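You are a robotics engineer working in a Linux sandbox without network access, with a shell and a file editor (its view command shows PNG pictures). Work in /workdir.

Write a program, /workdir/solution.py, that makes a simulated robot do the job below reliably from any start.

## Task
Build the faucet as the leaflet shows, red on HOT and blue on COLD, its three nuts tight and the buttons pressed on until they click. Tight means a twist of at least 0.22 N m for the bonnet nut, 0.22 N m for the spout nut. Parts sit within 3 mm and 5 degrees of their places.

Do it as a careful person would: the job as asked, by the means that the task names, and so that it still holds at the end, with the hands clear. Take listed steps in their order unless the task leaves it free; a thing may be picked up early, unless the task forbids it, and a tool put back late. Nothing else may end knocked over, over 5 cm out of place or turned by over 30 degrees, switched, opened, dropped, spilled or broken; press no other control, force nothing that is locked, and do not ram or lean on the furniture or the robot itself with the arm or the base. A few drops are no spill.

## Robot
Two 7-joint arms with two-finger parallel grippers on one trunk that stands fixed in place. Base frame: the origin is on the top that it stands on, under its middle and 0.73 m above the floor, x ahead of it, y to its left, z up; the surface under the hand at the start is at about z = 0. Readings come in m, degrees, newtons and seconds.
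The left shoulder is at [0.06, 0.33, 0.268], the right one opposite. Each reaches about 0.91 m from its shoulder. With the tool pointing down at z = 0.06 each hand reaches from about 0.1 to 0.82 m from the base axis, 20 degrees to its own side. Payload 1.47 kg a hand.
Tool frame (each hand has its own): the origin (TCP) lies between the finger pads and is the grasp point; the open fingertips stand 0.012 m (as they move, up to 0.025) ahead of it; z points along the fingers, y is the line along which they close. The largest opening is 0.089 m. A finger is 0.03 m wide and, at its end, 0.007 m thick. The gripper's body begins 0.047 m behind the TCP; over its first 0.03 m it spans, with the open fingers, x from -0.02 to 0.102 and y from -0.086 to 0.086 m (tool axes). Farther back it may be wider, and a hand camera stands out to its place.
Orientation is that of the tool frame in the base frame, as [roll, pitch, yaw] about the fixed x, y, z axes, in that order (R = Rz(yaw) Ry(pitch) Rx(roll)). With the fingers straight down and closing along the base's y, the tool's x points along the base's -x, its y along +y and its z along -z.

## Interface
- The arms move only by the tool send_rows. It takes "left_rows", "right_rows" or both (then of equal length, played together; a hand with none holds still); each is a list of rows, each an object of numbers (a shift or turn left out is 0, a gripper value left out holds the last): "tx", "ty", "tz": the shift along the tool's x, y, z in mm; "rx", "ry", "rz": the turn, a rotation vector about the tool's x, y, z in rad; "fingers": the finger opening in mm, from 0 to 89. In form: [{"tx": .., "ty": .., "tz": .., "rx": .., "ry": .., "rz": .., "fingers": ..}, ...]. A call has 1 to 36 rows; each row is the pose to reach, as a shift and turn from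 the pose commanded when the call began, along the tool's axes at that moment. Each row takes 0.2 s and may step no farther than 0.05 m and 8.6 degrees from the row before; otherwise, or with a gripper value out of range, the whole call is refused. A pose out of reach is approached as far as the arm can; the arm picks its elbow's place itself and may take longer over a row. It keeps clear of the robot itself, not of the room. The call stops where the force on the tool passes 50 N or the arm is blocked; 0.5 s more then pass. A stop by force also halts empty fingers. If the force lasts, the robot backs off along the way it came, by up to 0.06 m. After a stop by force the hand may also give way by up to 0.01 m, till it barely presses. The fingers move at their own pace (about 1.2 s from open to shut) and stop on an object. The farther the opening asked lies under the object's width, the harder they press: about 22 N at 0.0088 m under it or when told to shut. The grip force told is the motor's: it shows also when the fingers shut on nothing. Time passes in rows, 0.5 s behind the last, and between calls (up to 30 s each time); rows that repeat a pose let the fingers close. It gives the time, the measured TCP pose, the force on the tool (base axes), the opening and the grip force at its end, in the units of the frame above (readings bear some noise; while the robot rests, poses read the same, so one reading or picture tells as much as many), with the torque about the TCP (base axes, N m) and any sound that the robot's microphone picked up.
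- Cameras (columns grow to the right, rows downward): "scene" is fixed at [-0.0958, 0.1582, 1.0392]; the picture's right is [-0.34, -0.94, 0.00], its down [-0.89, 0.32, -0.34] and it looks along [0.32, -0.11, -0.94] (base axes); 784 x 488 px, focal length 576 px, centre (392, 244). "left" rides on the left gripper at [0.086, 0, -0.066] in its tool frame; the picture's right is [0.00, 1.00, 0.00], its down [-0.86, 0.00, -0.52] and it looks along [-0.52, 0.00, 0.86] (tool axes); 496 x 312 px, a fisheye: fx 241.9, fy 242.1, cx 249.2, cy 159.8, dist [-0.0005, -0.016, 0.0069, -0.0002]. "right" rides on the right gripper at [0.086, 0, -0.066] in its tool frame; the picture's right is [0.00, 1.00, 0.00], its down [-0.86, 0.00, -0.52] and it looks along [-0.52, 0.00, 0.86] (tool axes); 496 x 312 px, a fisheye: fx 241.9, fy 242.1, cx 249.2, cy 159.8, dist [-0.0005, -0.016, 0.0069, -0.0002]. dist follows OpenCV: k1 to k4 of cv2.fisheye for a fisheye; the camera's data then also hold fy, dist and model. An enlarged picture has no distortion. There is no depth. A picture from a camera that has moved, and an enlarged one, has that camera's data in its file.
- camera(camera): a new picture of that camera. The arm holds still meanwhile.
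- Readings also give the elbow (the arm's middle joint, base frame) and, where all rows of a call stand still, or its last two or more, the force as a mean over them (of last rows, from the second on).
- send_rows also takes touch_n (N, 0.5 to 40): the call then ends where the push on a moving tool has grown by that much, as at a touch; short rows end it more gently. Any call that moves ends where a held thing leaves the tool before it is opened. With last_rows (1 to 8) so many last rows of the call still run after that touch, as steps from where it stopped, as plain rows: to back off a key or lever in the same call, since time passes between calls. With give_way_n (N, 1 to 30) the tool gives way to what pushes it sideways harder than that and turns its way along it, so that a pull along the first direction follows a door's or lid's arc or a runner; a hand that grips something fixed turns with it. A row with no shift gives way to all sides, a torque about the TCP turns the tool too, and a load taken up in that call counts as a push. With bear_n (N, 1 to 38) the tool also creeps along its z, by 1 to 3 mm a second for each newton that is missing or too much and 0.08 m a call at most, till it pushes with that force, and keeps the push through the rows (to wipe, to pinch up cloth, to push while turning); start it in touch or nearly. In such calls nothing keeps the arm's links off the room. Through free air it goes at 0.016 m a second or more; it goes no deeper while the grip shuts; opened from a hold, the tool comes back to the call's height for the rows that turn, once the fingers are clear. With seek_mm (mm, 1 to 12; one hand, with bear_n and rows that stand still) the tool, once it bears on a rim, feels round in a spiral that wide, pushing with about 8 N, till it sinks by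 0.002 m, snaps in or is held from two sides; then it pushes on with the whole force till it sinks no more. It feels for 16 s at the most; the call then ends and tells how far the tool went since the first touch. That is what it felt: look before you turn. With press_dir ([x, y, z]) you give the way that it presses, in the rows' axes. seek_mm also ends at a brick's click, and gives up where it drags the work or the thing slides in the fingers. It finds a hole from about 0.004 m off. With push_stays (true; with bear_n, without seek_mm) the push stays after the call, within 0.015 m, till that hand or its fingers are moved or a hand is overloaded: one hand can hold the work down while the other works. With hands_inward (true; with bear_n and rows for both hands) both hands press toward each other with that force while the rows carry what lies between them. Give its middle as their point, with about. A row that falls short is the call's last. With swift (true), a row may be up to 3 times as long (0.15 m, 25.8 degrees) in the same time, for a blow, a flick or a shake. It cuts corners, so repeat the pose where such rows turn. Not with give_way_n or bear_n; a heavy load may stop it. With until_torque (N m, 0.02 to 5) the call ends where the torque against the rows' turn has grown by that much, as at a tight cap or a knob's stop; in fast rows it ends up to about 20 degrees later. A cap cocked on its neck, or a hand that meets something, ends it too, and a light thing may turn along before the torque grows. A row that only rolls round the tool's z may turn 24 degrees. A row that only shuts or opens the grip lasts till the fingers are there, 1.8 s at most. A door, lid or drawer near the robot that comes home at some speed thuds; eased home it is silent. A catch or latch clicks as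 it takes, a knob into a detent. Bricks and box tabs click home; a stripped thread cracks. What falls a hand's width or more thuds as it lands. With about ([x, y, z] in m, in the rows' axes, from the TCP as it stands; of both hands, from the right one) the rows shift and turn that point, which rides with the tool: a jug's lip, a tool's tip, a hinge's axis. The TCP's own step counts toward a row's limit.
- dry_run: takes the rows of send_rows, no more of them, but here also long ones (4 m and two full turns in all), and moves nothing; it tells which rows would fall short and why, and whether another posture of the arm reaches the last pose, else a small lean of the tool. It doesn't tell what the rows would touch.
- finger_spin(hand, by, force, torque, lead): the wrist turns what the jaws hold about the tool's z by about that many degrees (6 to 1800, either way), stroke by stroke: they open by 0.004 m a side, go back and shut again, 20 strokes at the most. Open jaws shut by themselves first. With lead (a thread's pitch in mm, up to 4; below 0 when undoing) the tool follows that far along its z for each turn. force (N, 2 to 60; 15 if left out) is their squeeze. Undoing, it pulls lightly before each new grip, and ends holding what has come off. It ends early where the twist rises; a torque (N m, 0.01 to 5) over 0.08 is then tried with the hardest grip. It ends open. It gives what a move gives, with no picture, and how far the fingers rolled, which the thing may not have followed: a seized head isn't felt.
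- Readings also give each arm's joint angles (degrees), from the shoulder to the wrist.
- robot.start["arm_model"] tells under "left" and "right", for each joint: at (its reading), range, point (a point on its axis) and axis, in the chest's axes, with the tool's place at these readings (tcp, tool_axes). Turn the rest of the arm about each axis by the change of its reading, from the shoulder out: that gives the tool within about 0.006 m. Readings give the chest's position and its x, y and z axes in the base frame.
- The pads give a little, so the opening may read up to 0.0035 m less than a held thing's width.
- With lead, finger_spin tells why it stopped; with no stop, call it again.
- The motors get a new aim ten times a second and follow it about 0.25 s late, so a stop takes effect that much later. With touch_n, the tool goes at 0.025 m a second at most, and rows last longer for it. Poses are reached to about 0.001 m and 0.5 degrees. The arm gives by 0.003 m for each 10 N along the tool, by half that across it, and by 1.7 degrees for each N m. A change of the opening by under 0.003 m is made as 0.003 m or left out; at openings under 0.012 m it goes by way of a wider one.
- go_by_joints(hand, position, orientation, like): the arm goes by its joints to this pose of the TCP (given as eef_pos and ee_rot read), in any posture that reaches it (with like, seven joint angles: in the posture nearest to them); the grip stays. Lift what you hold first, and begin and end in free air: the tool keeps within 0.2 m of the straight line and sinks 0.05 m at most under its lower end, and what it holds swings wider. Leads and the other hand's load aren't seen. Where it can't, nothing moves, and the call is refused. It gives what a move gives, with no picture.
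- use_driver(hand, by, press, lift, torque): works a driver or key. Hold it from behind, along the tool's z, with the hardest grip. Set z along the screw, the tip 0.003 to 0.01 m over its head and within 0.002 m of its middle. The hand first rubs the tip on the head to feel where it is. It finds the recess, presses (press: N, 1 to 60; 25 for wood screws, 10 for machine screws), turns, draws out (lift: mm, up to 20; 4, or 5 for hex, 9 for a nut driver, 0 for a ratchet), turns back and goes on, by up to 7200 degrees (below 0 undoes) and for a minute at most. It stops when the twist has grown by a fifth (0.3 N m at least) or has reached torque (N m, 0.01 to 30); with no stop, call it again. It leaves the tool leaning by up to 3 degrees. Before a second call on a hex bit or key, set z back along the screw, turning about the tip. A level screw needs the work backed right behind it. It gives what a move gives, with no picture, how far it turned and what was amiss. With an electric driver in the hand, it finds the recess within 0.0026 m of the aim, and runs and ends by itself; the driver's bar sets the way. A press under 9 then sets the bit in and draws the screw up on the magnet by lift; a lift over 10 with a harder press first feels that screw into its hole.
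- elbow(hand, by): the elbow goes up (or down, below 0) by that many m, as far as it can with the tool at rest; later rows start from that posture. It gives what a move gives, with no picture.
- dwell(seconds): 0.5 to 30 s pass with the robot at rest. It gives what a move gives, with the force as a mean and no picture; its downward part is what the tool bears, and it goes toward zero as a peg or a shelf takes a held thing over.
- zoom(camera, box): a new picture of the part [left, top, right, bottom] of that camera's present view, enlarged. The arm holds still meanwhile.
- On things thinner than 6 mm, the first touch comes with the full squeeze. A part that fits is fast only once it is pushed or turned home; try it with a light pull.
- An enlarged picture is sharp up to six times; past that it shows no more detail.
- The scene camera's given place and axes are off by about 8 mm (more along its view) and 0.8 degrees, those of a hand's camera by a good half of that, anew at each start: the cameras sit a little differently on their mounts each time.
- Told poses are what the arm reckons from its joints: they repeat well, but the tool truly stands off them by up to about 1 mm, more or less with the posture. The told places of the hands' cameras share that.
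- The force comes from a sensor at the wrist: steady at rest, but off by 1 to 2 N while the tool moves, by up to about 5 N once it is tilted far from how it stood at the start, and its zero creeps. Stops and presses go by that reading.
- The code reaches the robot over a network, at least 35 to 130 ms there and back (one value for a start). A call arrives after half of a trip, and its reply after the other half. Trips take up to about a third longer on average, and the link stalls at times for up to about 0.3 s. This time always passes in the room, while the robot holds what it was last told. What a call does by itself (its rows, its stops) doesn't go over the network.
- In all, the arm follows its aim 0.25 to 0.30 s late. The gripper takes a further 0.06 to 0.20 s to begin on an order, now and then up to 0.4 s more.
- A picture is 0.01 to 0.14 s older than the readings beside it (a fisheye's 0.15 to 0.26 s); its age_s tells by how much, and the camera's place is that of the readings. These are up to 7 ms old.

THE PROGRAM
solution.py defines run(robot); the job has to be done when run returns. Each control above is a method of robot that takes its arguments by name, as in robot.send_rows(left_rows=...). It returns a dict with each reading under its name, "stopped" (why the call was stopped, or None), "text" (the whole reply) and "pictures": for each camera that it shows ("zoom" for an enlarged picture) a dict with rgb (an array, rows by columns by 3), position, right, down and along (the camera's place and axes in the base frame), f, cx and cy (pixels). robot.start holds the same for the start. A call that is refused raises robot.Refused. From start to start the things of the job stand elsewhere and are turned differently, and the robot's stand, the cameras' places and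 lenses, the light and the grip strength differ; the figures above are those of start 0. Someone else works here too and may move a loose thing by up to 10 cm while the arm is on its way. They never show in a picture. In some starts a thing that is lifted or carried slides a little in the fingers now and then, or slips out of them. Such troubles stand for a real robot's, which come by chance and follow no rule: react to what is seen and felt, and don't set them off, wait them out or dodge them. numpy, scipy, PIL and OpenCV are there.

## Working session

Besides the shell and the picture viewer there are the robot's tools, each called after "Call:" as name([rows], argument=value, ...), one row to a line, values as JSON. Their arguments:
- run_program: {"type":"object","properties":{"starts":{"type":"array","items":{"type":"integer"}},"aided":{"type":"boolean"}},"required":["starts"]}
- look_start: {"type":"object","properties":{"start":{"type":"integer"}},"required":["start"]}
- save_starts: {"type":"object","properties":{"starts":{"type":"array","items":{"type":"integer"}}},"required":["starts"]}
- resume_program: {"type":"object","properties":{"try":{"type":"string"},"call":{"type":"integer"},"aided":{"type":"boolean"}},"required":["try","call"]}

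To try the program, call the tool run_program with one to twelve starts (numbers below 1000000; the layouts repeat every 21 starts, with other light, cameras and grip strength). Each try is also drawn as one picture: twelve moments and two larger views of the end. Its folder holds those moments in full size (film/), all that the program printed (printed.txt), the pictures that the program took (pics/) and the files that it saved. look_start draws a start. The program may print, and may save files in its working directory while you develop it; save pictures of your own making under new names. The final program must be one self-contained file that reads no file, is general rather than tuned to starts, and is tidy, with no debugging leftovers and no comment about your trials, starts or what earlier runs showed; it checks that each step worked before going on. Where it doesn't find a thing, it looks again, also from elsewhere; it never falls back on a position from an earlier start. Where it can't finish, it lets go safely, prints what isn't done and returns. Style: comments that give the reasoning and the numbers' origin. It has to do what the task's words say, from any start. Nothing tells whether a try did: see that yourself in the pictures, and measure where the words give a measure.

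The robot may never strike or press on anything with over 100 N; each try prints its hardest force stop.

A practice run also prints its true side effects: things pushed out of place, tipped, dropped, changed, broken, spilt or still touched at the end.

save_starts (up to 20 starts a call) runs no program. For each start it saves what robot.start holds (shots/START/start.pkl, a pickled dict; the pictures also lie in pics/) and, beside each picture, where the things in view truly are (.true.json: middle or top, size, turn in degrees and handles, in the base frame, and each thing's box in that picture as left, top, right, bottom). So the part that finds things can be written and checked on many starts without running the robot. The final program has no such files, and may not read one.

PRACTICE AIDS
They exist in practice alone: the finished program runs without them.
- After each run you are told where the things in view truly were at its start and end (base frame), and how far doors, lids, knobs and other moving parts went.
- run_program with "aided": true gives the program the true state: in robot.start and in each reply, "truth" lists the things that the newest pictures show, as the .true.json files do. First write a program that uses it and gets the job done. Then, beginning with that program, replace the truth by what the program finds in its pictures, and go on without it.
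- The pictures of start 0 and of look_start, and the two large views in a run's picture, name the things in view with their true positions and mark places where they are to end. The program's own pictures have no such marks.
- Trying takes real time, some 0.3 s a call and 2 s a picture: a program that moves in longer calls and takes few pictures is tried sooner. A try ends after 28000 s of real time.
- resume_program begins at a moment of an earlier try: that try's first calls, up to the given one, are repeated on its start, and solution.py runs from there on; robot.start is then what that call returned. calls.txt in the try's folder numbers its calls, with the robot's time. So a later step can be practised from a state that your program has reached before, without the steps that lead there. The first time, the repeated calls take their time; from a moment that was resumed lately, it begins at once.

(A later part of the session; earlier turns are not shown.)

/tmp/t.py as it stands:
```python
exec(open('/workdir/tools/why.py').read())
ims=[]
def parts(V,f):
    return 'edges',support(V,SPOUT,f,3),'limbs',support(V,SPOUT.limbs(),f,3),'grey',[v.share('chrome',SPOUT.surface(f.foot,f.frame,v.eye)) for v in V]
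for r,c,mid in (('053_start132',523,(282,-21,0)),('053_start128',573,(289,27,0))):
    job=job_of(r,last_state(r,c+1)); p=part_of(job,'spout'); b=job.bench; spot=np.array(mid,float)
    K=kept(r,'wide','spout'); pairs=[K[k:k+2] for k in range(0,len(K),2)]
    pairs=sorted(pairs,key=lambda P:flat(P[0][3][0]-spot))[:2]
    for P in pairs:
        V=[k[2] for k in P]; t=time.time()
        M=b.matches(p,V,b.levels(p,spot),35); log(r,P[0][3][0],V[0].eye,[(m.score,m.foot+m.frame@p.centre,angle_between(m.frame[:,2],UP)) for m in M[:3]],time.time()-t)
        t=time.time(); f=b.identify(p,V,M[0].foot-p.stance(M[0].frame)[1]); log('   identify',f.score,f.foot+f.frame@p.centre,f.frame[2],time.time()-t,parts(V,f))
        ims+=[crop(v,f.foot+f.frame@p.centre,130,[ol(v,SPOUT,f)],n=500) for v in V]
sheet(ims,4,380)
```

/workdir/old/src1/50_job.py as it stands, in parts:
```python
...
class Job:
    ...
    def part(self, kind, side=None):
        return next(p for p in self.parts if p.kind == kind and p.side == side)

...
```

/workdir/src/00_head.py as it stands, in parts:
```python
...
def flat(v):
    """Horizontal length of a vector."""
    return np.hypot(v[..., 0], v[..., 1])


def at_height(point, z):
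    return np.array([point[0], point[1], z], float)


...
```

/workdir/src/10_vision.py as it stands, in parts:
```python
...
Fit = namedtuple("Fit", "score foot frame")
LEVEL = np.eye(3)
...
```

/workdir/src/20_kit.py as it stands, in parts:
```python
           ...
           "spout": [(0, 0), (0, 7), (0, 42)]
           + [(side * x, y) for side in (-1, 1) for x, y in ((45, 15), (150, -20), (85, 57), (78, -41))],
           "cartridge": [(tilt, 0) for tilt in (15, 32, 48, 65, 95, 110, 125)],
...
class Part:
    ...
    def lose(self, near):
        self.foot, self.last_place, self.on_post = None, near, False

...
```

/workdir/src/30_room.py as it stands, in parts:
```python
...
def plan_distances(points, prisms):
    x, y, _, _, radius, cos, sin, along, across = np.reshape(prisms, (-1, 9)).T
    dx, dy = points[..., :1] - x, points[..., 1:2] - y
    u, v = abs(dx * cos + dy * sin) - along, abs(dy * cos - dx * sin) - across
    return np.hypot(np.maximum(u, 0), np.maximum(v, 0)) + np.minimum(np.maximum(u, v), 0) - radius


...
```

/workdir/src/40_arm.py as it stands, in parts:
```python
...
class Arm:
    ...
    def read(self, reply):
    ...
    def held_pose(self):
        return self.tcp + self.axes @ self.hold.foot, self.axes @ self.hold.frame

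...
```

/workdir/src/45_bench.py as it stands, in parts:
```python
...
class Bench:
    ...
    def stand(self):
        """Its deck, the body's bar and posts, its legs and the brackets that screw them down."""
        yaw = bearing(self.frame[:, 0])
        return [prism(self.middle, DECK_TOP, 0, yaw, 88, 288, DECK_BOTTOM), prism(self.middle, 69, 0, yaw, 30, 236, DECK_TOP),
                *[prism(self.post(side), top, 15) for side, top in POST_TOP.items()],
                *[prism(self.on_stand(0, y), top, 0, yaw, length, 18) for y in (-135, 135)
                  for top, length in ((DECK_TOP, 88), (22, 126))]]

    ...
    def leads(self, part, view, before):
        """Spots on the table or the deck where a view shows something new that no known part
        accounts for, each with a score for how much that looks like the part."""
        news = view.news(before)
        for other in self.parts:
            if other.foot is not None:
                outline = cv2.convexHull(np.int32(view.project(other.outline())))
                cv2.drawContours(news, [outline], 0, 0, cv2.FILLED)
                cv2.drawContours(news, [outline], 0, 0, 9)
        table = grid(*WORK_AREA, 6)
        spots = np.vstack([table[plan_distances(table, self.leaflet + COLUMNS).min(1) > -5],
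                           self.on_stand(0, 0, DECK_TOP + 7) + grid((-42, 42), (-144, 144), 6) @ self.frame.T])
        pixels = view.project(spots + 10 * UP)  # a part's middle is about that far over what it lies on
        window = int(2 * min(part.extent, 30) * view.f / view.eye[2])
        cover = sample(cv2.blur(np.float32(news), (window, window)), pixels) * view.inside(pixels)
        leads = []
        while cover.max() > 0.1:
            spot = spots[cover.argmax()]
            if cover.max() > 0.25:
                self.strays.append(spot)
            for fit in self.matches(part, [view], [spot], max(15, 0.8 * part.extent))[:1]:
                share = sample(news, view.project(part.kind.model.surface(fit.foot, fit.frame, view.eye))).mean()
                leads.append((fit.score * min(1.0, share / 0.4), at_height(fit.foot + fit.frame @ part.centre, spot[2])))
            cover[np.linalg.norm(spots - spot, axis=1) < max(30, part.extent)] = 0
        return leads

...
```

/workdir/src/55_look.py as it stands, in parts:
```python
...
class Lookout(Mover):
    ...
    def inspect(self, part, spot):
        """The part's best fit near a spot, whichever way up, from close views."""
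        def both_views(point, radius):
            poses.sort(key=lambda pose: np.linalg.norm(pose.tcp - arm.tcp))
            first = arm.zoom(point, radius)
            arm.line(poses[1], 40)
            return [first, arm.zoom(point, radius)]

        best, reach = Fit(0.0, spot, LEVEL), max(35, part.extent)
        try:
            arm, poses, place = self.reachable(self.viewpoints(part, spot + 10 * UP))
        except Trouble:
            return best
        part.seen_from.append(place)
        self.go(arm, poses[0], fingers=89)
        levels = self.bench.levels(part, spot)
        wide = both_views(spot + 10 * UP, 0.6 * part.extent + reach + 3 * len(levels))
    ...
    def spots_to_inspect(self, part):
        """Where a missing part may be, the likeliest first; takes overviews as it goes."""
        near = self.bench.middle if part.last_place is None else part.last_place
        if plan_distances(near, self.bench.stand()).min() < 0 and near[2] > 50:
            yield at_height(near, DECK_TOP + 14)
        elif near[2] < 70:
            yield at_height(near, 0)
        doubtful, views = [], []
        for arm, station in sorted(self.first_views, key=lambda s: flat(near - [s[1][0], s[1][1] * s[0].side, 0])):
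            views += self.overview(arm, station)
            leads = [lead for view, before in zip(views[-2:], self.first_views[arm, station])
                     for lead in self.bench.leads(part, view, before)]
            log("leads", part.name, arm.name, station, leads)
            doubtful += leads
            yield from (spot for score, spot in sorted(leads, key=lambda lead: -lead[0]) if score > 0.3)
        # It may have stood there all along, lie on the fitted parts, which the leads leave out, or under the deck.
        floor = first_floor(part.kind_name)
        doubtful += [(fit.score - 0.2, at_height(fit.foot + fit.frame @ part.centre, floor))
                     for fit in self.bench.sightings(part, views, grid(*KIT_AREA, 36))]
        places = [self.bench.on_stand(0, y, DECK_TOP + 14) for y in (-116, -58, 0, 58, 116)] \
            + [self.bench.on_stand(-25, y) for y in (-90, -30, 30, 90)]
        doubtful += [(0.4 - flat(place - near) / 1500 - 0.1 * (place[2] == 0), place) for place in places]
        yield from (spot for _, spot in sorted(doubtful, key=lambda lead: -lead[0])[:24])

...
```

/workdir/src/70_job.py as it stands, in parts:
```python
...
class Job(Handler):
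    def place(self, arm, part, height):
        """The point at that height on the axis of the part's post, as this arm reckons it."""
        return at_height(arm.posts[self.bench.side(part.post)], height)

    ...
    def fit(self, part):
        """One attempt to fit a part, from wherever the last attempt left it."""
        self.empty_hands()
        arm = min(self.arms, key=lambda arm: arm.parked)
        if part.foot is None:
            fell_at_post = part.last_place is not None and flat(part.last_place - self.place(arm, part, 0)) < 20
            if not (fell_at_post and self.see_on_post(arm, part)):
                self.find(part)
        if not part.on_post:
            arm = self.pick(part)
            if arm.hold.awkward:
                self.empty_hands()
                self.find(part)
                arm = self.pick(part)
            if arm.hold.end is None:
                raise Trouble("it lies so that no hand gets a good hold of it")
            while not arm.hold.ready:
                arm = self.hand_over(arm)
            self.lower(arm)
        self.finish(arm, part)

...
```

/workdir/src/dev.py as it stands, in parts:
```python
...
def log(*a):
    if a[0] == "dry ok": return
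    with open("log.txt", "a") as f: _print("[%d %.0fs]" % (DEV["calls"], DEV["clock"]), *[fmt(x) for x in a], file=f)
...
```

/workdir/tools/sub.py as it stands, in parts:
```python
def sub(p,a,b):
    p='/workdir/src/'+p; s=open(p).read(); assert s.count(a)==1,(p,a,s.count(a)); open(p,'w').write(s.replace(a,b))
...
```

```bash
cd /workdir && sed -n 243,290p src/45_bench.py; cat tools/why.py; cat src/dev.py
```

```text
                and not pierced and not self.rival(part, fit))

    def matches(self, part, views, spots, reach):
        """The part's best matches around some spots, whichever way it lies; the best first."""
        model, hidden = part.kind.model, self.screen(part, spots[0])
        crowded = bool(nearby(spots[0], self.things(without=part) + COLUMNS, part.extent + reach))
        # A long part that leans on something has its other end down at the table.
        fits = [fit for spot in spots for stances in [part.stances(crowded and (part.extent < 60 or spot[2] < 20))]
                for fit in try_stances(views[0], model, stances, spot, reach, part.cell)]
        fits = islice((fit for fit in ranked(fits) if self.possible(part, fit, 7)), 40 * len(views))
        play = 4 + part.extent / 40  # between the views, as the spots' heights are up to 8 mm off
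        fits = [fit._replace(score=support(views, model, fit, play, part.cell, hidden)) for fit in fits]
        return ranked(self.rate(part, views, fit, play) for fit in fits)

    def identify(self, part, views, spot):
        """The part's pose from two close views. Some parts look nearly the same upside down, so
        both ways up are fitted; the usual one wins a tie."""
        model, hidden = part.kind.model, self.screen(part, spot)

        def refine(fit, reach, free=True):
            turns = LEVEL if part.kind.period else frame_around(fit.frame[:, 2]).T[:2]
            freedom = (ANYWHERE, turns) if free else (ON_ITS_PLANE, [UP])
            fit = self.rate(part, views, fit_outline(views, model, fit.foot, fit.frame, reach, *freedom, hidden))
            return fit._replace(score=(fit.score + 0.01 * fit.frame[2, 2]) * self.possible(part, fit, 6))

        def flipped(fit):
            return Fit(0, fit.foot + part.height * fit.frame[:, 2], fit.frame @ DOWNWARD)

        def unlike(fits, count):
            kept, axes = [], [0, 2] if part.kind_name == "spout" else [2]
            for fit in fits:
                if all(abs(fit.foot[2] - other.foot[2]) > 20
                       or any(angle_between(fit.frame[:, k], other.frame[:, k]) > 30 for k in axes) for other in kept):
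                    kept.append(fit)
            return kept[:count]

        spots = [level for level in self.levels(part, spot) if abs(level[2] - spot[2]) < 25] or [spot]
        matches = self.matches(part, views, spots, 12 + part.extent / 5)
        # Mostly it lies as one of its resting stances has it; if it leans on something, it has to be turned to fit.
        resting = unlike([fit for fit in matches if part.rests(fit.frame)], 3)
        axes = frame_around(SPOUT_TUBE).T if part.kind.period else LEVEL[:2]
        turned = [climb(lambda fit: support(views, model, fit, 14, part.cell, hidden), fit, part.centre, axes, 16)
                  for fit in unlike(matches, 5)]
        best = max([refine(fit, 6, free=False) for fit in resting] + [refine(fit, 14) for fit in turned + resting],
                   key=by_score, default=Fit(0.0, spot, LEVEL))
        best = max(best, refine(best, 1), refine(flipped(best), 1), key=by_score)
        return flipped(best)._replace(score=best.score) if part.reversible and best.frame[2, 2] < 0 else best

exec(open('/workdir/tools/off.py').read())
def log(*a): _print(*[fmt(x) for x in a])
class Fake:
    start=pickle.load(open('/workdir/shots/0/start.pkl','rb'))
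def job_of(run,n): return restore(Job(Fake()),'/workdir/runs/%s/state_%d.pkl'%(run,n))
def part_of(job,name): return [p for p in job.bench.parts if p.name==name][0]
def label(job,t):
    b=job.bench
    for n,L in [('stand',b.stand()),('leaflet',b.leaflet),('holder',b.holders),('column',COLUMNS)]+[(p.name,p.prisms()) for p in b.parts if p.foot is not None]:
        for i,q in enumerate(L):
            if np.allclose(q,t): return '%s%d'%(n,i)
def why(job,p,n=5,holds=None):
    b=job.bench; floors,things=b.around(p); things=things+COLUMNS
    log(p.name,p.foot,'axis',p.axis,'yaw',p.yaw,'stand',b.middle,'floors',[label(job,f) for f in floors[1:]]); rows=[]; cnt=[0,0,0]
    for hold in holds or table_holds(p):
        pose,back=job.grasp_pose(hold,floors); near=hold.approach(pose); hv=near.back(56)
        pts=np.vstack([q.hand(hold.width+12) for q in (pose,near,near.back(28),hv)])
        st=min(max(a.strain(pose),a.strain(hv)) for a in job.arms); cnt[0]+=1; cnt[1]+=st<=0; cnt[2]+=back<=hold.spare
        c=[clearance(pts,things),clearance(pts,floors)]
        t=things[np.argmin([clearance(pts,[t]) for t in things])]; k=distances(pts,[t]).argmin()
        if back<=hold.spare: rows.append((min(c[0],c[1]+1.5,-st),fmt(pose),'end %s back %.1f/%.1f strain %.0f'%(hold.end,back,hold.spare,st),fmt(c),label(job,t),(pts[k]-pose.tcp)@pose.axes))
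    _print('  holds/reach/depth',cnt)
    for r in sorted(rows,key=lambda r:-r[0])[:n]: _print('  ',*r[1:])
def last_state(run,c): return max(k for k in (int(f.split('_')[-1][:-4]) for f in glob.glob('/workdir/runs/%s/state_*.pkl'%run)) if k<=c)
if __name__=='__main__' and len(sys.argv)>3:
    for k in range(1,len(sys.argv),3):
        job=job_of(sys.argv[k],int(sys.argv[k+1])); why(job,part_of(job,sys.argv[k+2]))


import pickle, os, time
np.set_printoptions(precision=1, suppress=True, linewidth=250)
DEV = dict(calls=0, truth={}, clock=0.0)
def fmt(a):
    if isinstance(a, (float, np.floating)): return "%.2f" % a
    if isinstance(a, (tuple, list)): return "(" + " ".join(fmt(x) for x in a) + ")"
    if isinstance(a, dict): return " ".join(str(k) + "=" + fmt(x) for k, x in a.items())
    return str(a)
def log(*a):
    if a[0] == "dry ok": return
    with open("log.txt", "a") as f: _print("[%d %.0fs]" % (DEV["calls"], DEV["clock"]), *[fmt(x) for x in a], file=f)
import builtins; _print = builtins.print
def print(*a): _print(*a); log("PRINT", *a)
def sounds(r):
    known = ("stops so far", "clock", "left", "right", "chest", "head pan")
    return [l[:330].replace("; the commanded pose is now the measured one", "") for l in r["text"].split("\n") if not l.startswith(known) and "changed by as much" not in l and l.strip()]
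def log_reply(arm):
    s = sounds(arm.reply)
    if s: log("   reply", s)
TRUE_NAME = {"plate": "cover plate", "diverter": "spray diverter", "ring": "bearing ring", "spout": "swivel spout", "seal": "valve seal", "shroud": "valve shroud", "handle": "cross handle"}
def truths(part):
    n = TRUE_NAME.get(part.kind_name, part.name if part.kind_name in ("cartridge", "button") else part.kind_name)
    return [t for t in DEV.get("latest", []) if t["name"] == n]
def truth_of(part): return [(np.array(t["centre"]) * 1000, t["foot_top_z"][0] * 1000, t["yaw"], t["tilt"]) for t in truths(part)]
def true_hold(arm):
    T = truth_of(arm.hold.part)
    if not T: return ""
    foot, frame = arm.held_pose(); c = foot + frame @ ([83, 0, 41.5] if arm.hold.part.kind_name == "spout" else [0, 0, arm.hold.part.height / 2])
    t = min(T, key=lambda t: np.linalg.norm(t[0] - c))
    return "TRUE shift %s tilt %s" % ((t[0] - c) @ arm.axes, t[3])
class Counting:
    def __init__(self, robot): self.r = robot; self.start = robot.start; self.Refused = robot.Refused
    def __getattr__(self, name):
        def call(**kw):
            DEV["calls"] += 1; out = getattr(self.r, name)(**kw)
            if out.get("truth"): DEV["latest"] = out["truth"]
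            DEV["clock"] = out.get("clock", DEV["clock"])
            return out
        return call
def keep(tag, kind, view, *rest):
    d = dict(view.__dict__); d.pop("fields"); d["rgb"] = cv2.imencode(".png", view.rgb[..., ::-1])[1]
    with open("kept.pkl", "ab") as f: pickle.dump((DEV["calls"], tag, kind, d, rest), f)
def keep_all(tag, kind, views, *rest):
    for v in views: keep(tag, kind, v, *rest)
def packed(v):
    d = dict(v.__dict__); d["fields"] = {}; d["rgb"] = cv2.imencode(".png", v.rgb)[1]; return d
def unpacked(d):
    v = View.__new__(View); v.__dict__.update(d); v.rgb = cv2.imdecode(d["rgb"], 1); return v
def save_state(job):
    if not os.path.exists("first.pkl"): pickle.dump({(a.name, s): [packed(v) for v in vs] for (a, s), vs in job.first_views.items()}, open("first.pkl", "wb"))
    P = job.bench.parts
    st = dict(bench={k: v for k, v in job.bench.__dict__.items() if k != "parts"}, parts=[{k: v for k, v in p.__dict__.items() if k != "kind"} for p in P],
              arms=[dict(mount=a.mount, parked=a.parked, gains=a.gains, posts=a.posts, lens=a.lens, bias=a.bias, heard=a.heard) for a in job.arms],
              holds=[a.hold and (P.index(a.hold.part), tuple(a.hold[1:])) for a in job.arms], calls=DEV["calls"])
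    pickle.dump(st, open("state_%d.pkl" % DEV["calls"], "wb"))
def restore(job, path):
    st = pickle.load(open(path, "rb")); job.bench.__dict__.update(st["bench"]); DEV["calls"] += st["calls"]
    for p, d in zip(job.bench.parts, st["parts"]): p.__dict__.update(d)
    for a, d, h in zip(job.arms, st["arms"], st["holds"]):
        a.__dict__.update(d); a.hold = h and Hold(job.bench.parts[h[0]], *(h[1] + (h[1][2] + 12,))[:6]); a.read(a.reply); a.resume()
    names = {a.name: a for a in job.arms}
    if not job.bench.margins: job.bench.mark_margins()
    job.first_views = {(names[n], s): [unpacked(d) for d in ds] for (n, s), ds in pickle.load(open(os.path.dirname(path) + "/first.pkl", "rb")).items()}
    return job
def resumed(robot, path):
    robot = Counting(robot)
    robot.start = dict(robot.dwell(seconds=0.5), pictures=pickle.load(open("/workdir/shots/0/start.pkl", "rb"))["pictures"])
    return restore(Job(robot), path)
_fit, _run = Job.fit, run
def fit(self, part):
    if part.done: return
    save_state(self); log("=====", part.name, "cpu", time.process_time()); return _fit(self, part)
Job.fit = fit
def guarded(f):
    try: f()
    except Exception:
        import traceback; log("CRASH", traceback.format_exc()); raise
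def carry_on(robot, path, upto=99):
    job = resumed(robot, path); job.survey = lambda: None
    def go():
        try: job.build()
        except Trouble as t: print("Giving up:", t)
        job.withdraw()
    guarded(go)
```

```bash
cd /workdir && cat src/40_arm.py src/50_move.py
```

```text
# ---------------------------------------------------------------- one arm

# The trunk between the arms: a foot with a bracket at 120 mm, and a mast that leans back from it.
TRUNK = [prism((0, 0), 60, 50), prism((0, 0), 130, 8, 0, 110, 50), prism((-10, 0), 900, 28)]
SHOULDERS = {"left": np.array([60.0, 330.0, 268.0]), "right": np.array([60.0, -330.0, 268.0])}
# Each arm stands on a flange and a column that is as thick as the narrow side of its shoulder.
COLUMNS = TRUNK + [prism(shoulder, top, radius) for shoulder in SHOULDERS.values()
                   for top, radius in ((12, 64), (900, 54))]
# Near the table, the robot itself keeps the fingers another 30 mm from these columns.
KEEP_OUT = [prism(shoulder, 90, 84) for shoulder in SHOULDERS.values()]


class Arm:
    def __init__(self, robot, name):
        self.robot, self.name = robot, name
        self.side = 1 if name == "left" else -1
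        self.shoulder = SHOULDERS[name]
        self.other_shoulder = self.shoulder * [1, -1, 1]
        lens = robot.start["pictures"][name]
        self.lens = lens["f"], np.array([lens["cx"], lens["cy"]]), np.array(lens["rgb"].shape[1::-1])
        self.mount, self.gains = np.zeros(6), np.ones(3)
        self.bias = np.zeros(3)
        self.posts = {}  # the tops of the posts as this arm reckons them, by their side of the stand
        self.hold = None
        self.parked = False
        self.elbow_aside = 0.0  # where it stayed when it was last raised
        self.heard = ""
        self.read(robot.start)
        self.aim = self.tcp, self.axes
        self.pose = Pose.of(self.tcp, self.axes)

    def read(self, reply):
        self.reply = reply
        self.heard += reply["text"].partition("heard:")[2].partition("\n")[0]
        self.tcp = 1000 * np.array(reply[self.name + "_eef_pos"]) + self.bias
        self.axes = Rotation.from_euler("xyz", reply[self.name + "_ee_rot"], degrees=True).as_matrix()
        self.gap = 1000 * reply[self.name + "_finger_gap"]
        self.force = np.array(reply[self.name + "_contact_force"])
        self.joints = np.array(reply[self.name + "_joint angles"])

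    def wrist_turn(self, pose):
        """About the last joint's angle: zero with the camera facing away from the shoulder."""
        return wrap(pose.yaw - bearing(pose.tcp - 247 * pose.axes[:, 2] - self.shoulder))

    def strain(self, pose):
        """Below zero where the arm is at ease in the pose, and above zero out of its reach.

        From the arm's model: the wrist joint lies 247 mm behind the TCP and 76 mm aside. The upper
        arm is 298 mm long and the forearm 351, and the elbow folds them to between 170 and 648."""
        axes = pose.axes
        flange = pose.tcp - 247 * axes[:, 2] - self.shoulder
        out = heading(bearing(flange))
        wrist = flange - 76 * unit(out - axes[:, 2] * (out @ axes[:, 2]))
        span = np.linalg.norm(wrist)
        # The forearm comes down on the wrist, so a hand that tilts across it needs more of the last joint.
        slope = np.arcsin(wrist[2] / span) - np.arccos(min((span ** 2 + 351 ** 2 - 298 ** 2) / (702 * span), 1)) - 0.22
        upright = self.wrist_turn(pose)
        tilted = upright + wrap(bearing((np.cos(slope) * out + np.sin(slope) * UP) @ axes) - upright, 180)
        return max(172 - span, span - 635, 190 - flat(flange), max(abs(upright), abs(tilted)) - 162,
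                   245 - flat(flange + self.shoulder - self.other_shoulder))

    # ---- moves

    def rows(self, poses):
        tcp, axes = self.aim
        rows = []
        for pose in poses:
            step = np.r_[(pose.tcp - tcp) @ axes, Rotation.from_matrix(axes.T @ pose.axes).as_rotvec()]
            rows.append(dict(zip(("tx", "ty", "tz", "rx", "ry", "rz"), map(float, step))))
        return rows

    def call(self, control, **arguments):
        try:
            self.read(getattr(self.robot, control)(**arguments))
        except self.robot.Refused as refusal:
            raise Trouble(str(refusal)) from refusal
        self.parked = False

    def send(self, poses, fingers=None, **options):
        """Plays poses as rows; gives the reason if the robot stopped short."""
        for first in range(0, len(poses), 36):
            chunk = poses[first:first + 36]
            rows = self.rows(chunk)
            if fingers is not None:
                rows = [dict(row, fingers=float(np.clip(fingers, 0, 89))) for row in rows]
            self.call("send_rows", **{self.name + "_rows": rows}, **options)
            goal, stopped = chunk[-1], self.reply["stopped"]
            if stopped or options.keys() - {"touch_n"} or np.linalg.norm(goal.tcp - self.tcp) > 4:
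                self.resume()
            else:
                # Rows count from the commanded pose, which the readings scatter around by 0.3 mm; a
                # quarter of each difference keeps the record of it from drifting.
                error = Rotation.from_matrix(goal.axes.T @ self.axes).as_rotvec()
                self.aim, self.pose = (goal.tcp + (self.tcp - goal.tcp) / 4, goal.axes @ turn(error / 4)), goal
            log_reply(self)
            if self.hold and (self.gap < self.hold.width / 3 or "left the tool" in (stopped or "")):
                foot, self.hold.part.frame = self.held_pose()
                self.hold.part.lose(foot)
                log("DROPPED", self.hold.part.name, self.hold.part.last_place, self.pose)
                self.hold = None
                self.robot.dwell(seconds=2)  # for it to come to rest
                raise Trouble("it slipped out of the fingers")
            if stopped:
                return stopped
        return None

    def move(self, poses, **options):
        """As send, for moves that nothing should stop."""
        stopped = self.send(poses, **options)
        if not stopped and 4 < np.linalg.norm(poses[-1].tcp - self.tcp) < 40:  # the elbow may still be on its way
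            log("short", poses[-1].tcp - self.tcp, self.joints)
            stopped = self.send(self.between(self.pose, poses[-1]) + poses[-1:], **options)
        if stopped or np.linalg.norm(poses[-1].tcp - self.tcp) > 4:
            log("short", poses[-1].tcp - self.tcp, self.joints)
            raise Trouble(stopped or "the arm fell short of its goal")

    def resume(self):
        """After a move whose end the robot chose, goes on from where the tool is."""
        self.aim = self.tcp, self.axes
        self.pose = Pose.of(self.tcp, self.axes)

    def command(self, control, **arguments):
        """One of the robot's own manoeuvres."""
        self.call(control, hand=self.name, **arguments)
        self.resume()
        log_reply(self)
        return self.reply["stopped"]

    def raise_elbow(self):
        """The arm turns the tool with all its joints. So its elbow strays sideways from move to move,
        and in the end meets the other arm or drives a joint to its stop."""
        out = heading(bearing(self.tcp - 247 * self.axes[:, 2] - self.shoulder))
        aside = np.cross(out, 1000 * np.array(self.reply[self.name + "_elbow"]) - self.shoulder)[2]
        if abs(aside) > 40 and abs(aside - self.elbow_aside) > 15:
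            self.command("elbow", by=0.3)
            log("elbow", self.name, aside, self.joints)
            self.elbow_aside = np.cross(out, 1000 * np.array(self.reply[self.name + "_elbow"]) - self.shoulder)[2]

    def between(self, start, end, step=40.0, around=False):
        """Poses from start to end; around swings about the shoulder instead of going straight."""
        a, b = start.tcp - self.shoulder, end.tcp - self.shoulder
        swing = wrap(bearing(b) - bearing(a))
        spin = wrap(end.yaw - start.yaw)
        if around:  # turn the way that keeps the last joint inside its range
            spin += 360 * round((swing + self.wrist_turn(end) - self.wrist_turn(start) - spin) / 360)
        length = np.linalg.norm(b - a)
        if around:
            length = np.hypot(length, np.radians(swing) * max(flat(a), flat(b)) / 2)
        angles = np.array([spin, end.lean - start.lean, end.roll - start.roll])
        count = int(np.ceil(max(length / step, (abs(spin) + np.hypot(*angles[1:])) / 8 - 0.01, 1)))
        poses = []
        for t in np.arange(1, count + 1) / count:
            tcp = a + t * (b - a)
            if around:
                radius = flat(a) + t * (flat(b) - flat(a))
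                tcp = radius * heading(bearing(a) + t * swing) + tcp[2] * UP
            poses.append(Pose(self.shoulder + tcp, *(start[1:] + t * angles)))
        return poses

    def line(self, end, step=25.0, **options):
        """Goes straight to a pose, and comes to rest there."""
        self.move(self.between(self.pose, end, step) + [end], **options)

    def feel(self, end, force, step=4.0, **options):
        """Goes straight towards a pose; tells whether something pushed back with that force first."""
        return bool(self.send(self.between(self.pose, end, step), touch_n=force, **options))

    def fingers(self, opening):
        self.send([self.pose] * 2, fingers=opening)

    def step_out(self):
        """The robot lets fingers that were shut inside its keep-out zone leave it only sideways."""
        for zone in KEEP_OUT:
            depth = -clearance(self.pose.hand(self.gap), [zone])
            if depth > 0:
                self.feel(self.pose.moved((depth + 2) * heading(bearing(self.tcp - zone[:3])) + UP), 10)

    def held_pose(self):
        return self.tcp + self.axes @ self.hold.foot, self.axes @ self.hold.frame

    def body(self, pose, fingers=None):
        """Points of the hand and of what it holds, or of the hand as its fingers go to another gap."""
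        points = pose.hand(self.gap)
        if self.hold:
            return np.vstack([points, pose.tcp + self.hold.hull() @ pose.axes.T])
        return points if fingers is None else np.vstack([points, pose.hand(fingers)])

    def hides(self, points, eye):
        """Which points the hand covers from an eye; its pads give by 3 mm."""
        sight = sight_lines(points, eye, np.arange(2, 50, 2.5))
        return (hand_distances((sight - self.tcp) @ self.axes, self.gap + 3) < 0).any(1)

    def gate(self, pose):
        """The nearest pose from which the hand may turn freely, with a clear way to it. A hand that
        is nearly level rights itself on the spot: turning it while it travels may flip the wrist."""
        if np.hypot(pose.lean, pose.roll) > 45:
            pose = Pose(pose.tcp, pose.yaw)
        for distance in range(0, 241, 30):
            options = []
            for angle in range(-120, 121, 20):
                gate = pose.moved(distance * heading(angle))
                room = plan_distances(gate.tcp, COLUMNS).min()
                if room > 135 and self.strain(Pose(gate.tcp, bearing(gate.tcp - self.shoulder), 0)) < 0:
                    leg = self.between(pose, gate, 20)
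                    if max(map(self.strain, leg)) <= max(self.strain(pose), 0):
                        options.append((min(clearance(self.body(p), COLUMNS) for p in leg), angle))
            if options and max(options)[0] >= min(clearance(self.body(pose), COLUMNS), 12) - 1:
                return pose.moved(distance * heading(max(options)[1])) if distance else pose
        return pose

    def route(self, goal, obstacles, margin=20.0, floor=0.0, fingers=None):
        """Across to the goal over everything by the margin, and never under the floor. The way
        rises late and sinks early, so that a part that slips has but a short way to fall."""
        start = self.pose
        low = max(min(start.tcp[2], goal.tcp[2]), floor)
        first, last = start.at_height(max(low, start.tcp[2])), goal.at_height(max(low, goal.tcp[2]))
        step = 30 if self.hold else 40
        if flat(last.tcp - first.tcp) < 30 and abs(wrap(last.yaw - first.yaw)) < 10:
            plan = [first] + self.between(first, last, step)
        else:
            gates = [self.gate(first), self.gate(last)]
            # A tilted hand that turns far may line up with the forearm, which flips the wrist.
            ends = [Pose(*gate[:2]) for gate in gates] if abs(wrap(last.yaw - first.yaw)) > 45 else gates
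            stops = [first, gates[0], *ends, gates[1], last]
            plan = [first] + [p for k, (a, b) in enumerate(zip(stops, stops[1:])) if a is not b
                              for p in self.between(a.at_height(0), b.at_height(0), step, around=k == 2)]
        needed = [max(rise_needed(self.body(p.at_height(0), fingers), obstacles, margin), low) for p in plan]
        needed = ndimage.maximum_filter1d(needed, 3, mode="nearest")  # so that the steps between are clear too
        needed[0], needed[-1] = max(needed[0], start.tcp[2]), max(needed[-1], goal.tcp[2])
        heights = np.minimum(np.maximum.accumulate(needed), np.maximum.accumulate(needed[::-1])[::-1])
        if not self.hold:
            heights = np.maximum(heights, np.linspace(heights[0], heights[-1], len(plan)))
        stops = [start] + [p.at_height(z) for p, z in zip(plan, heights)] + [goal]
        return [p for a, b in zip(stops, stops[1:]) if a[1:] != b[1:] or np.linalg.norm(a.tcp - b.tcp) > 0.5
                for p in self.between(a, b, step + 8)] + [goal]

    def can_follow(self, poses):
        keep = np.unique(np.linspace(0, len(poses) - 1, min(len(poses), 36)).round().astype(int))
        reply = self.robot.dry_run(**{self.name + "_rows": self.rows([poses[k] for k in keep])})
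        log(*(["dry ok"] if "every row is in reach" in reply["text"] else ["dry", reply["text"][:400], self.joints, [poses[k] for k in keep[::4]], poses[-1]]))
        return "every row is in reach" in reply["text"]

    # ---- pictures

    def camera(self):
        return mounted((CAMERA_AXES @ self.axes.T, self.tcp + self.axes @ CAMERA_PLACE), self.mount)

    def zoom(self, point, radius):
        """An enlarged picture of the ball of that radius around a point."""
        focal, centre, size = self.lens
        axes, eye = self.camera()
        q = axes @ (point - eye)
        # The fisheye is equidistant to within a pixel or two.
        middle = centre + focal * np.arctan2(flat(q), q[2]) * q[:2] / max(flat(q), 1e-6)
        half = max(focal * np.arctan(radius / np.linalg.norm(q)), 36)  # smaller boxes gain nothing
        middle = np.clip(middle, 20, size - 20)
        return self.picture(np.r_[np.maximum(middle - half, 0), np.minimum(middle + half, size)])

    def picture(self, box):
        reply = self.robot.zoom(camera=self.name, box=[int(v) for v in box])
        view = View(reply["pictures"]["zoom"], self.mount, self.gains)
        # The told TCP and the told camera differ by a millimetre or so that changes with the
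        # posture. The jaws keep their place in the picture, so the camera is the reference.
        change = view.told[1] - self.axes @ CAMERA_PLACE - self.tcp
        self.bias, self.tcp = self.bias + change, self.tcp + change
        self.aim, self.pose = (self.aim[0] + change, self.aim[1]), self.pose.moved(change)
        return view


# ---------------------------------------------------------------- getting about

class Mover:
    """Moves one arm at a time over the bench, with the other one out of its way."""

    def __init__(self, robot):
        self.robot = robot
        self.arms = Arm(robot, "left"), Arm(robot, "right")
        self.bench = Bench()

    def travel(self, arm, goal, margin=20.0, floor=0.0, fingers=None):
        arm.raise_elbow()
        for attempt in range(3):
            if attempt == 2:
                self.unwind(arm, goal)
            route = arm.route(goal, self.bench.obstacles(), margin, max(floor, 180 * (attempt == 1)), fingers)
            if arm.can_follow(route):
                return arm.move(route, fingers=fingers)
        raise Trouble("the arm finds no way there")

    def unwind(self, arm, goal):
        """The elbow's place depends on the way the arm came, and may drive a joint to its end. High
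        over everything, this gives the arm its plainest posture for the goal."""
        def perch(pose):
            out = pose.tcp - arm.shoulder
            reach = np.clip(flat(out), 280, 450) * heading(bearing(out))
            return Pose(at_height(arm.shoulder + reach, 380), pose.yaw)

        log("unwind", arm.name, arm.joints)
        arm.send(arm.route(perch(arm.pose), self.bench.obstacles()))
        if arm.tcp[2] < 250:  # the tool may sink by 50 mm on the way
            raise Trouble("the arm cannot rise")
        pose = perch(goal)
        like = np.array([bearing(pose.tcp - arm.shoulder), 0, 0, 0, 0, 0, -arm.wrist_turn(pose)]) * -arm.side
        arm.command("go_by_joints", position=(pose.tcp / 1000).tolist(), like=(like + [0, -25, 0, 100, 0, 95, 0]).tolist(),
                    orientation=Rotation.from_matrix(pose.axes).as_euler("xyz", degrees=True).tolist())
        log("unwound", arm.joints)

    def park(self, arm):
        """Swings an arm outward, which turns the narrow side of its shoulder to the work."""
        if not arm.parked:
            out = 60.0 * arm.side
            self.travel(arm, Pose(at_height(arm.shoulder + 410 * heading(out), 380), out - 90 * arm.side), 40, 380)
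            arm.raise_elbow()
            if not arm.hold and arm.gap < 80:  # a dry run judges by the present gap
                arm.fingers(89)
            arm.parked = True

    def make_room(self, arm):
        for other in self.arms:
            if other is not arm:
                self.park(other)

    def go(self, arm, goal, **options):
        self.make_room(arm)
        self.travel(arm, goal, **options)

    def reachable(self, ways):
        """The first of several ways, each (arm, poses, anything), that its arm can follow."""
        for attempt in range(2):
            for arm, poses, way in ways[:10]:
                self.make_room(arm)
                arm.raise_elbow()
                if arm.can_follow(arm.route(poses[0], self.bench.obstacles()) + poses[1:]):
                    return arm, poses, way
            if ways and not attempt:
                self.make_room(ways[0][0])
                self.unwind(ways[0][0], ways[0][1][0])
        raise Trouble("no hand can get there")
```

```bash
cd /workdir && python3 - <<'E'
exec(open('tools/sub.py').read())
sub('20_kit.py','(85, 57), (78, -41)','(97, 44), (78, -41)')
sub('45_bench.py','''        """Spots on the table or the deck where a view shows something new that no known part
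        accounts for, each with a score for how much that looks like the part."""''','''        """Spots on the table or the deck where a view shows something new that no known part
        accounts for, each with a score for how much that looks like the part, and its frame."""''')
sub('45_bench.py','''                leads.append((fit.score * min(1.0, share / 0.4), at_height(fit.foot + fit.frame @ part.centre, spot[2])))''',
'''                middle = at_height(fit.foot + fit.frame @ part.centre, spot[2])
                leads.append((fit.score * min(1.0, share / 0.4), middle, fit.frame))''')
sub('55_look.py','''            doubtful += leads
            yield from (spot for score, spot in sorted(leads, key=lambda lead: -lead[0]) if score > 0.3)
''','''            for score, spot, frame in sorted(leads, key=lambda lead: -lead[0]):
                doubtful.append((score, spot))
                if score > (0.3 if part.extent < 60 else 0.25):
                    part.frame = frame
                    yield spot
''')
sub('55_look.py','log("leads", part.name, arm.name, station, leads)','log("leads", part.name, arm.name, station, [lead[:2] for lead in leads])')
sub('55_look.py','best, reach = Fit(0.0, spot, LEVEL), max(35, part.extent)','''best, crowded = Fit(0.0, spot, LEVEL), plan_distances(spot, self.bench.stand()).min() < part.extent
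        reach = 35 if crowded else max(35, part.extent)  # a long part would match the stand's edges anywhere''')
sub('40_arm.py','''                foot, self.hold.part.frame = self.held_pose()
                self.hold.part.lose(foot)
''','''                part = self.hold.part
                part.foot, part.frame = self.held_pose()
                part.lose(at_height(part.middle, part.foot[2]))
''')
sub('70_job.py','''            fell_at_post = part.last_place is not None and flat(part.last_place - self.place(arm, part, 0)) < 20
''','''            middle = self.place(arm, part, 0) + part.frame @ part.centre
            fell_at_post = part.last_place is not None and flat(part.last_place - middle) < 20
''')
E
tools/build.sh dev_run; time python3 /tmp/t.py
```

```text
053_start132 [287.8  -8.6   0. ] [438.1 -99.5 334.1] ((0.17 [280.1 -15.6  59.3] 106.51) (0.13 [276.3 -21.8  59.3] 106.51) (0.12 [293.4 -12.6  59.3] 106.51)) 12.05
   identify 0.06 [279.5 -23.   65.6] [-0.1  0.3 -0.9] 15.20 (edges 0.29 limbs 0.22 grey (0.43 0.15))
053_start132 [295.5 -30.6   0. ] [ 99.2  38.6 211.3] ((0.32 [272.9 -14.2  59.3] 106.51) (0.32 [282.  -19.3  59.7] 88.12) (0.28 [268.6 -16.1  59.3] 106.51)) 11.27
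   identify 0.23 [281.3 -19.5  70.3] [-0.4 -0.9 -0.3] 14.56 (edges 0.31 limbs 0.30 grey (0.52 0.80))
053_start128 [289.2  27.5   0. ] [355.  148.3 269. ] ((0.44 [270.6  18.7  59.3] 106.51) (0.43 [272.9  22.8  59.3] 106.51) (0.30 [270.   14.5  59.3] 106.51)) 30.59
   identify 0.14 [267.9 -14.7  23.2] [-0.3  0.1  1. ] 15.63 (edges 0.18 limbs 0.33 grey (0.59 0.26))
053_start128 [289.1  27.6   0. ] [286.5 -45.3 289.6] ((0.35 [277.5  19.2  59.3] 106.51) (0.34 [280.9  15.6  59.3] 106.51) (0.26 [274.3  14.3  59.3] 106.51)) 30.44
   identify 0.10 [299.5  25.8  24.8] [-0.2  0.   1. ] 14.86 (edges 0.22 limbs 0.20 grey (0.60 0.29))
real	2m26.875s
user	2m26.665s
sys	0m0.249s
```

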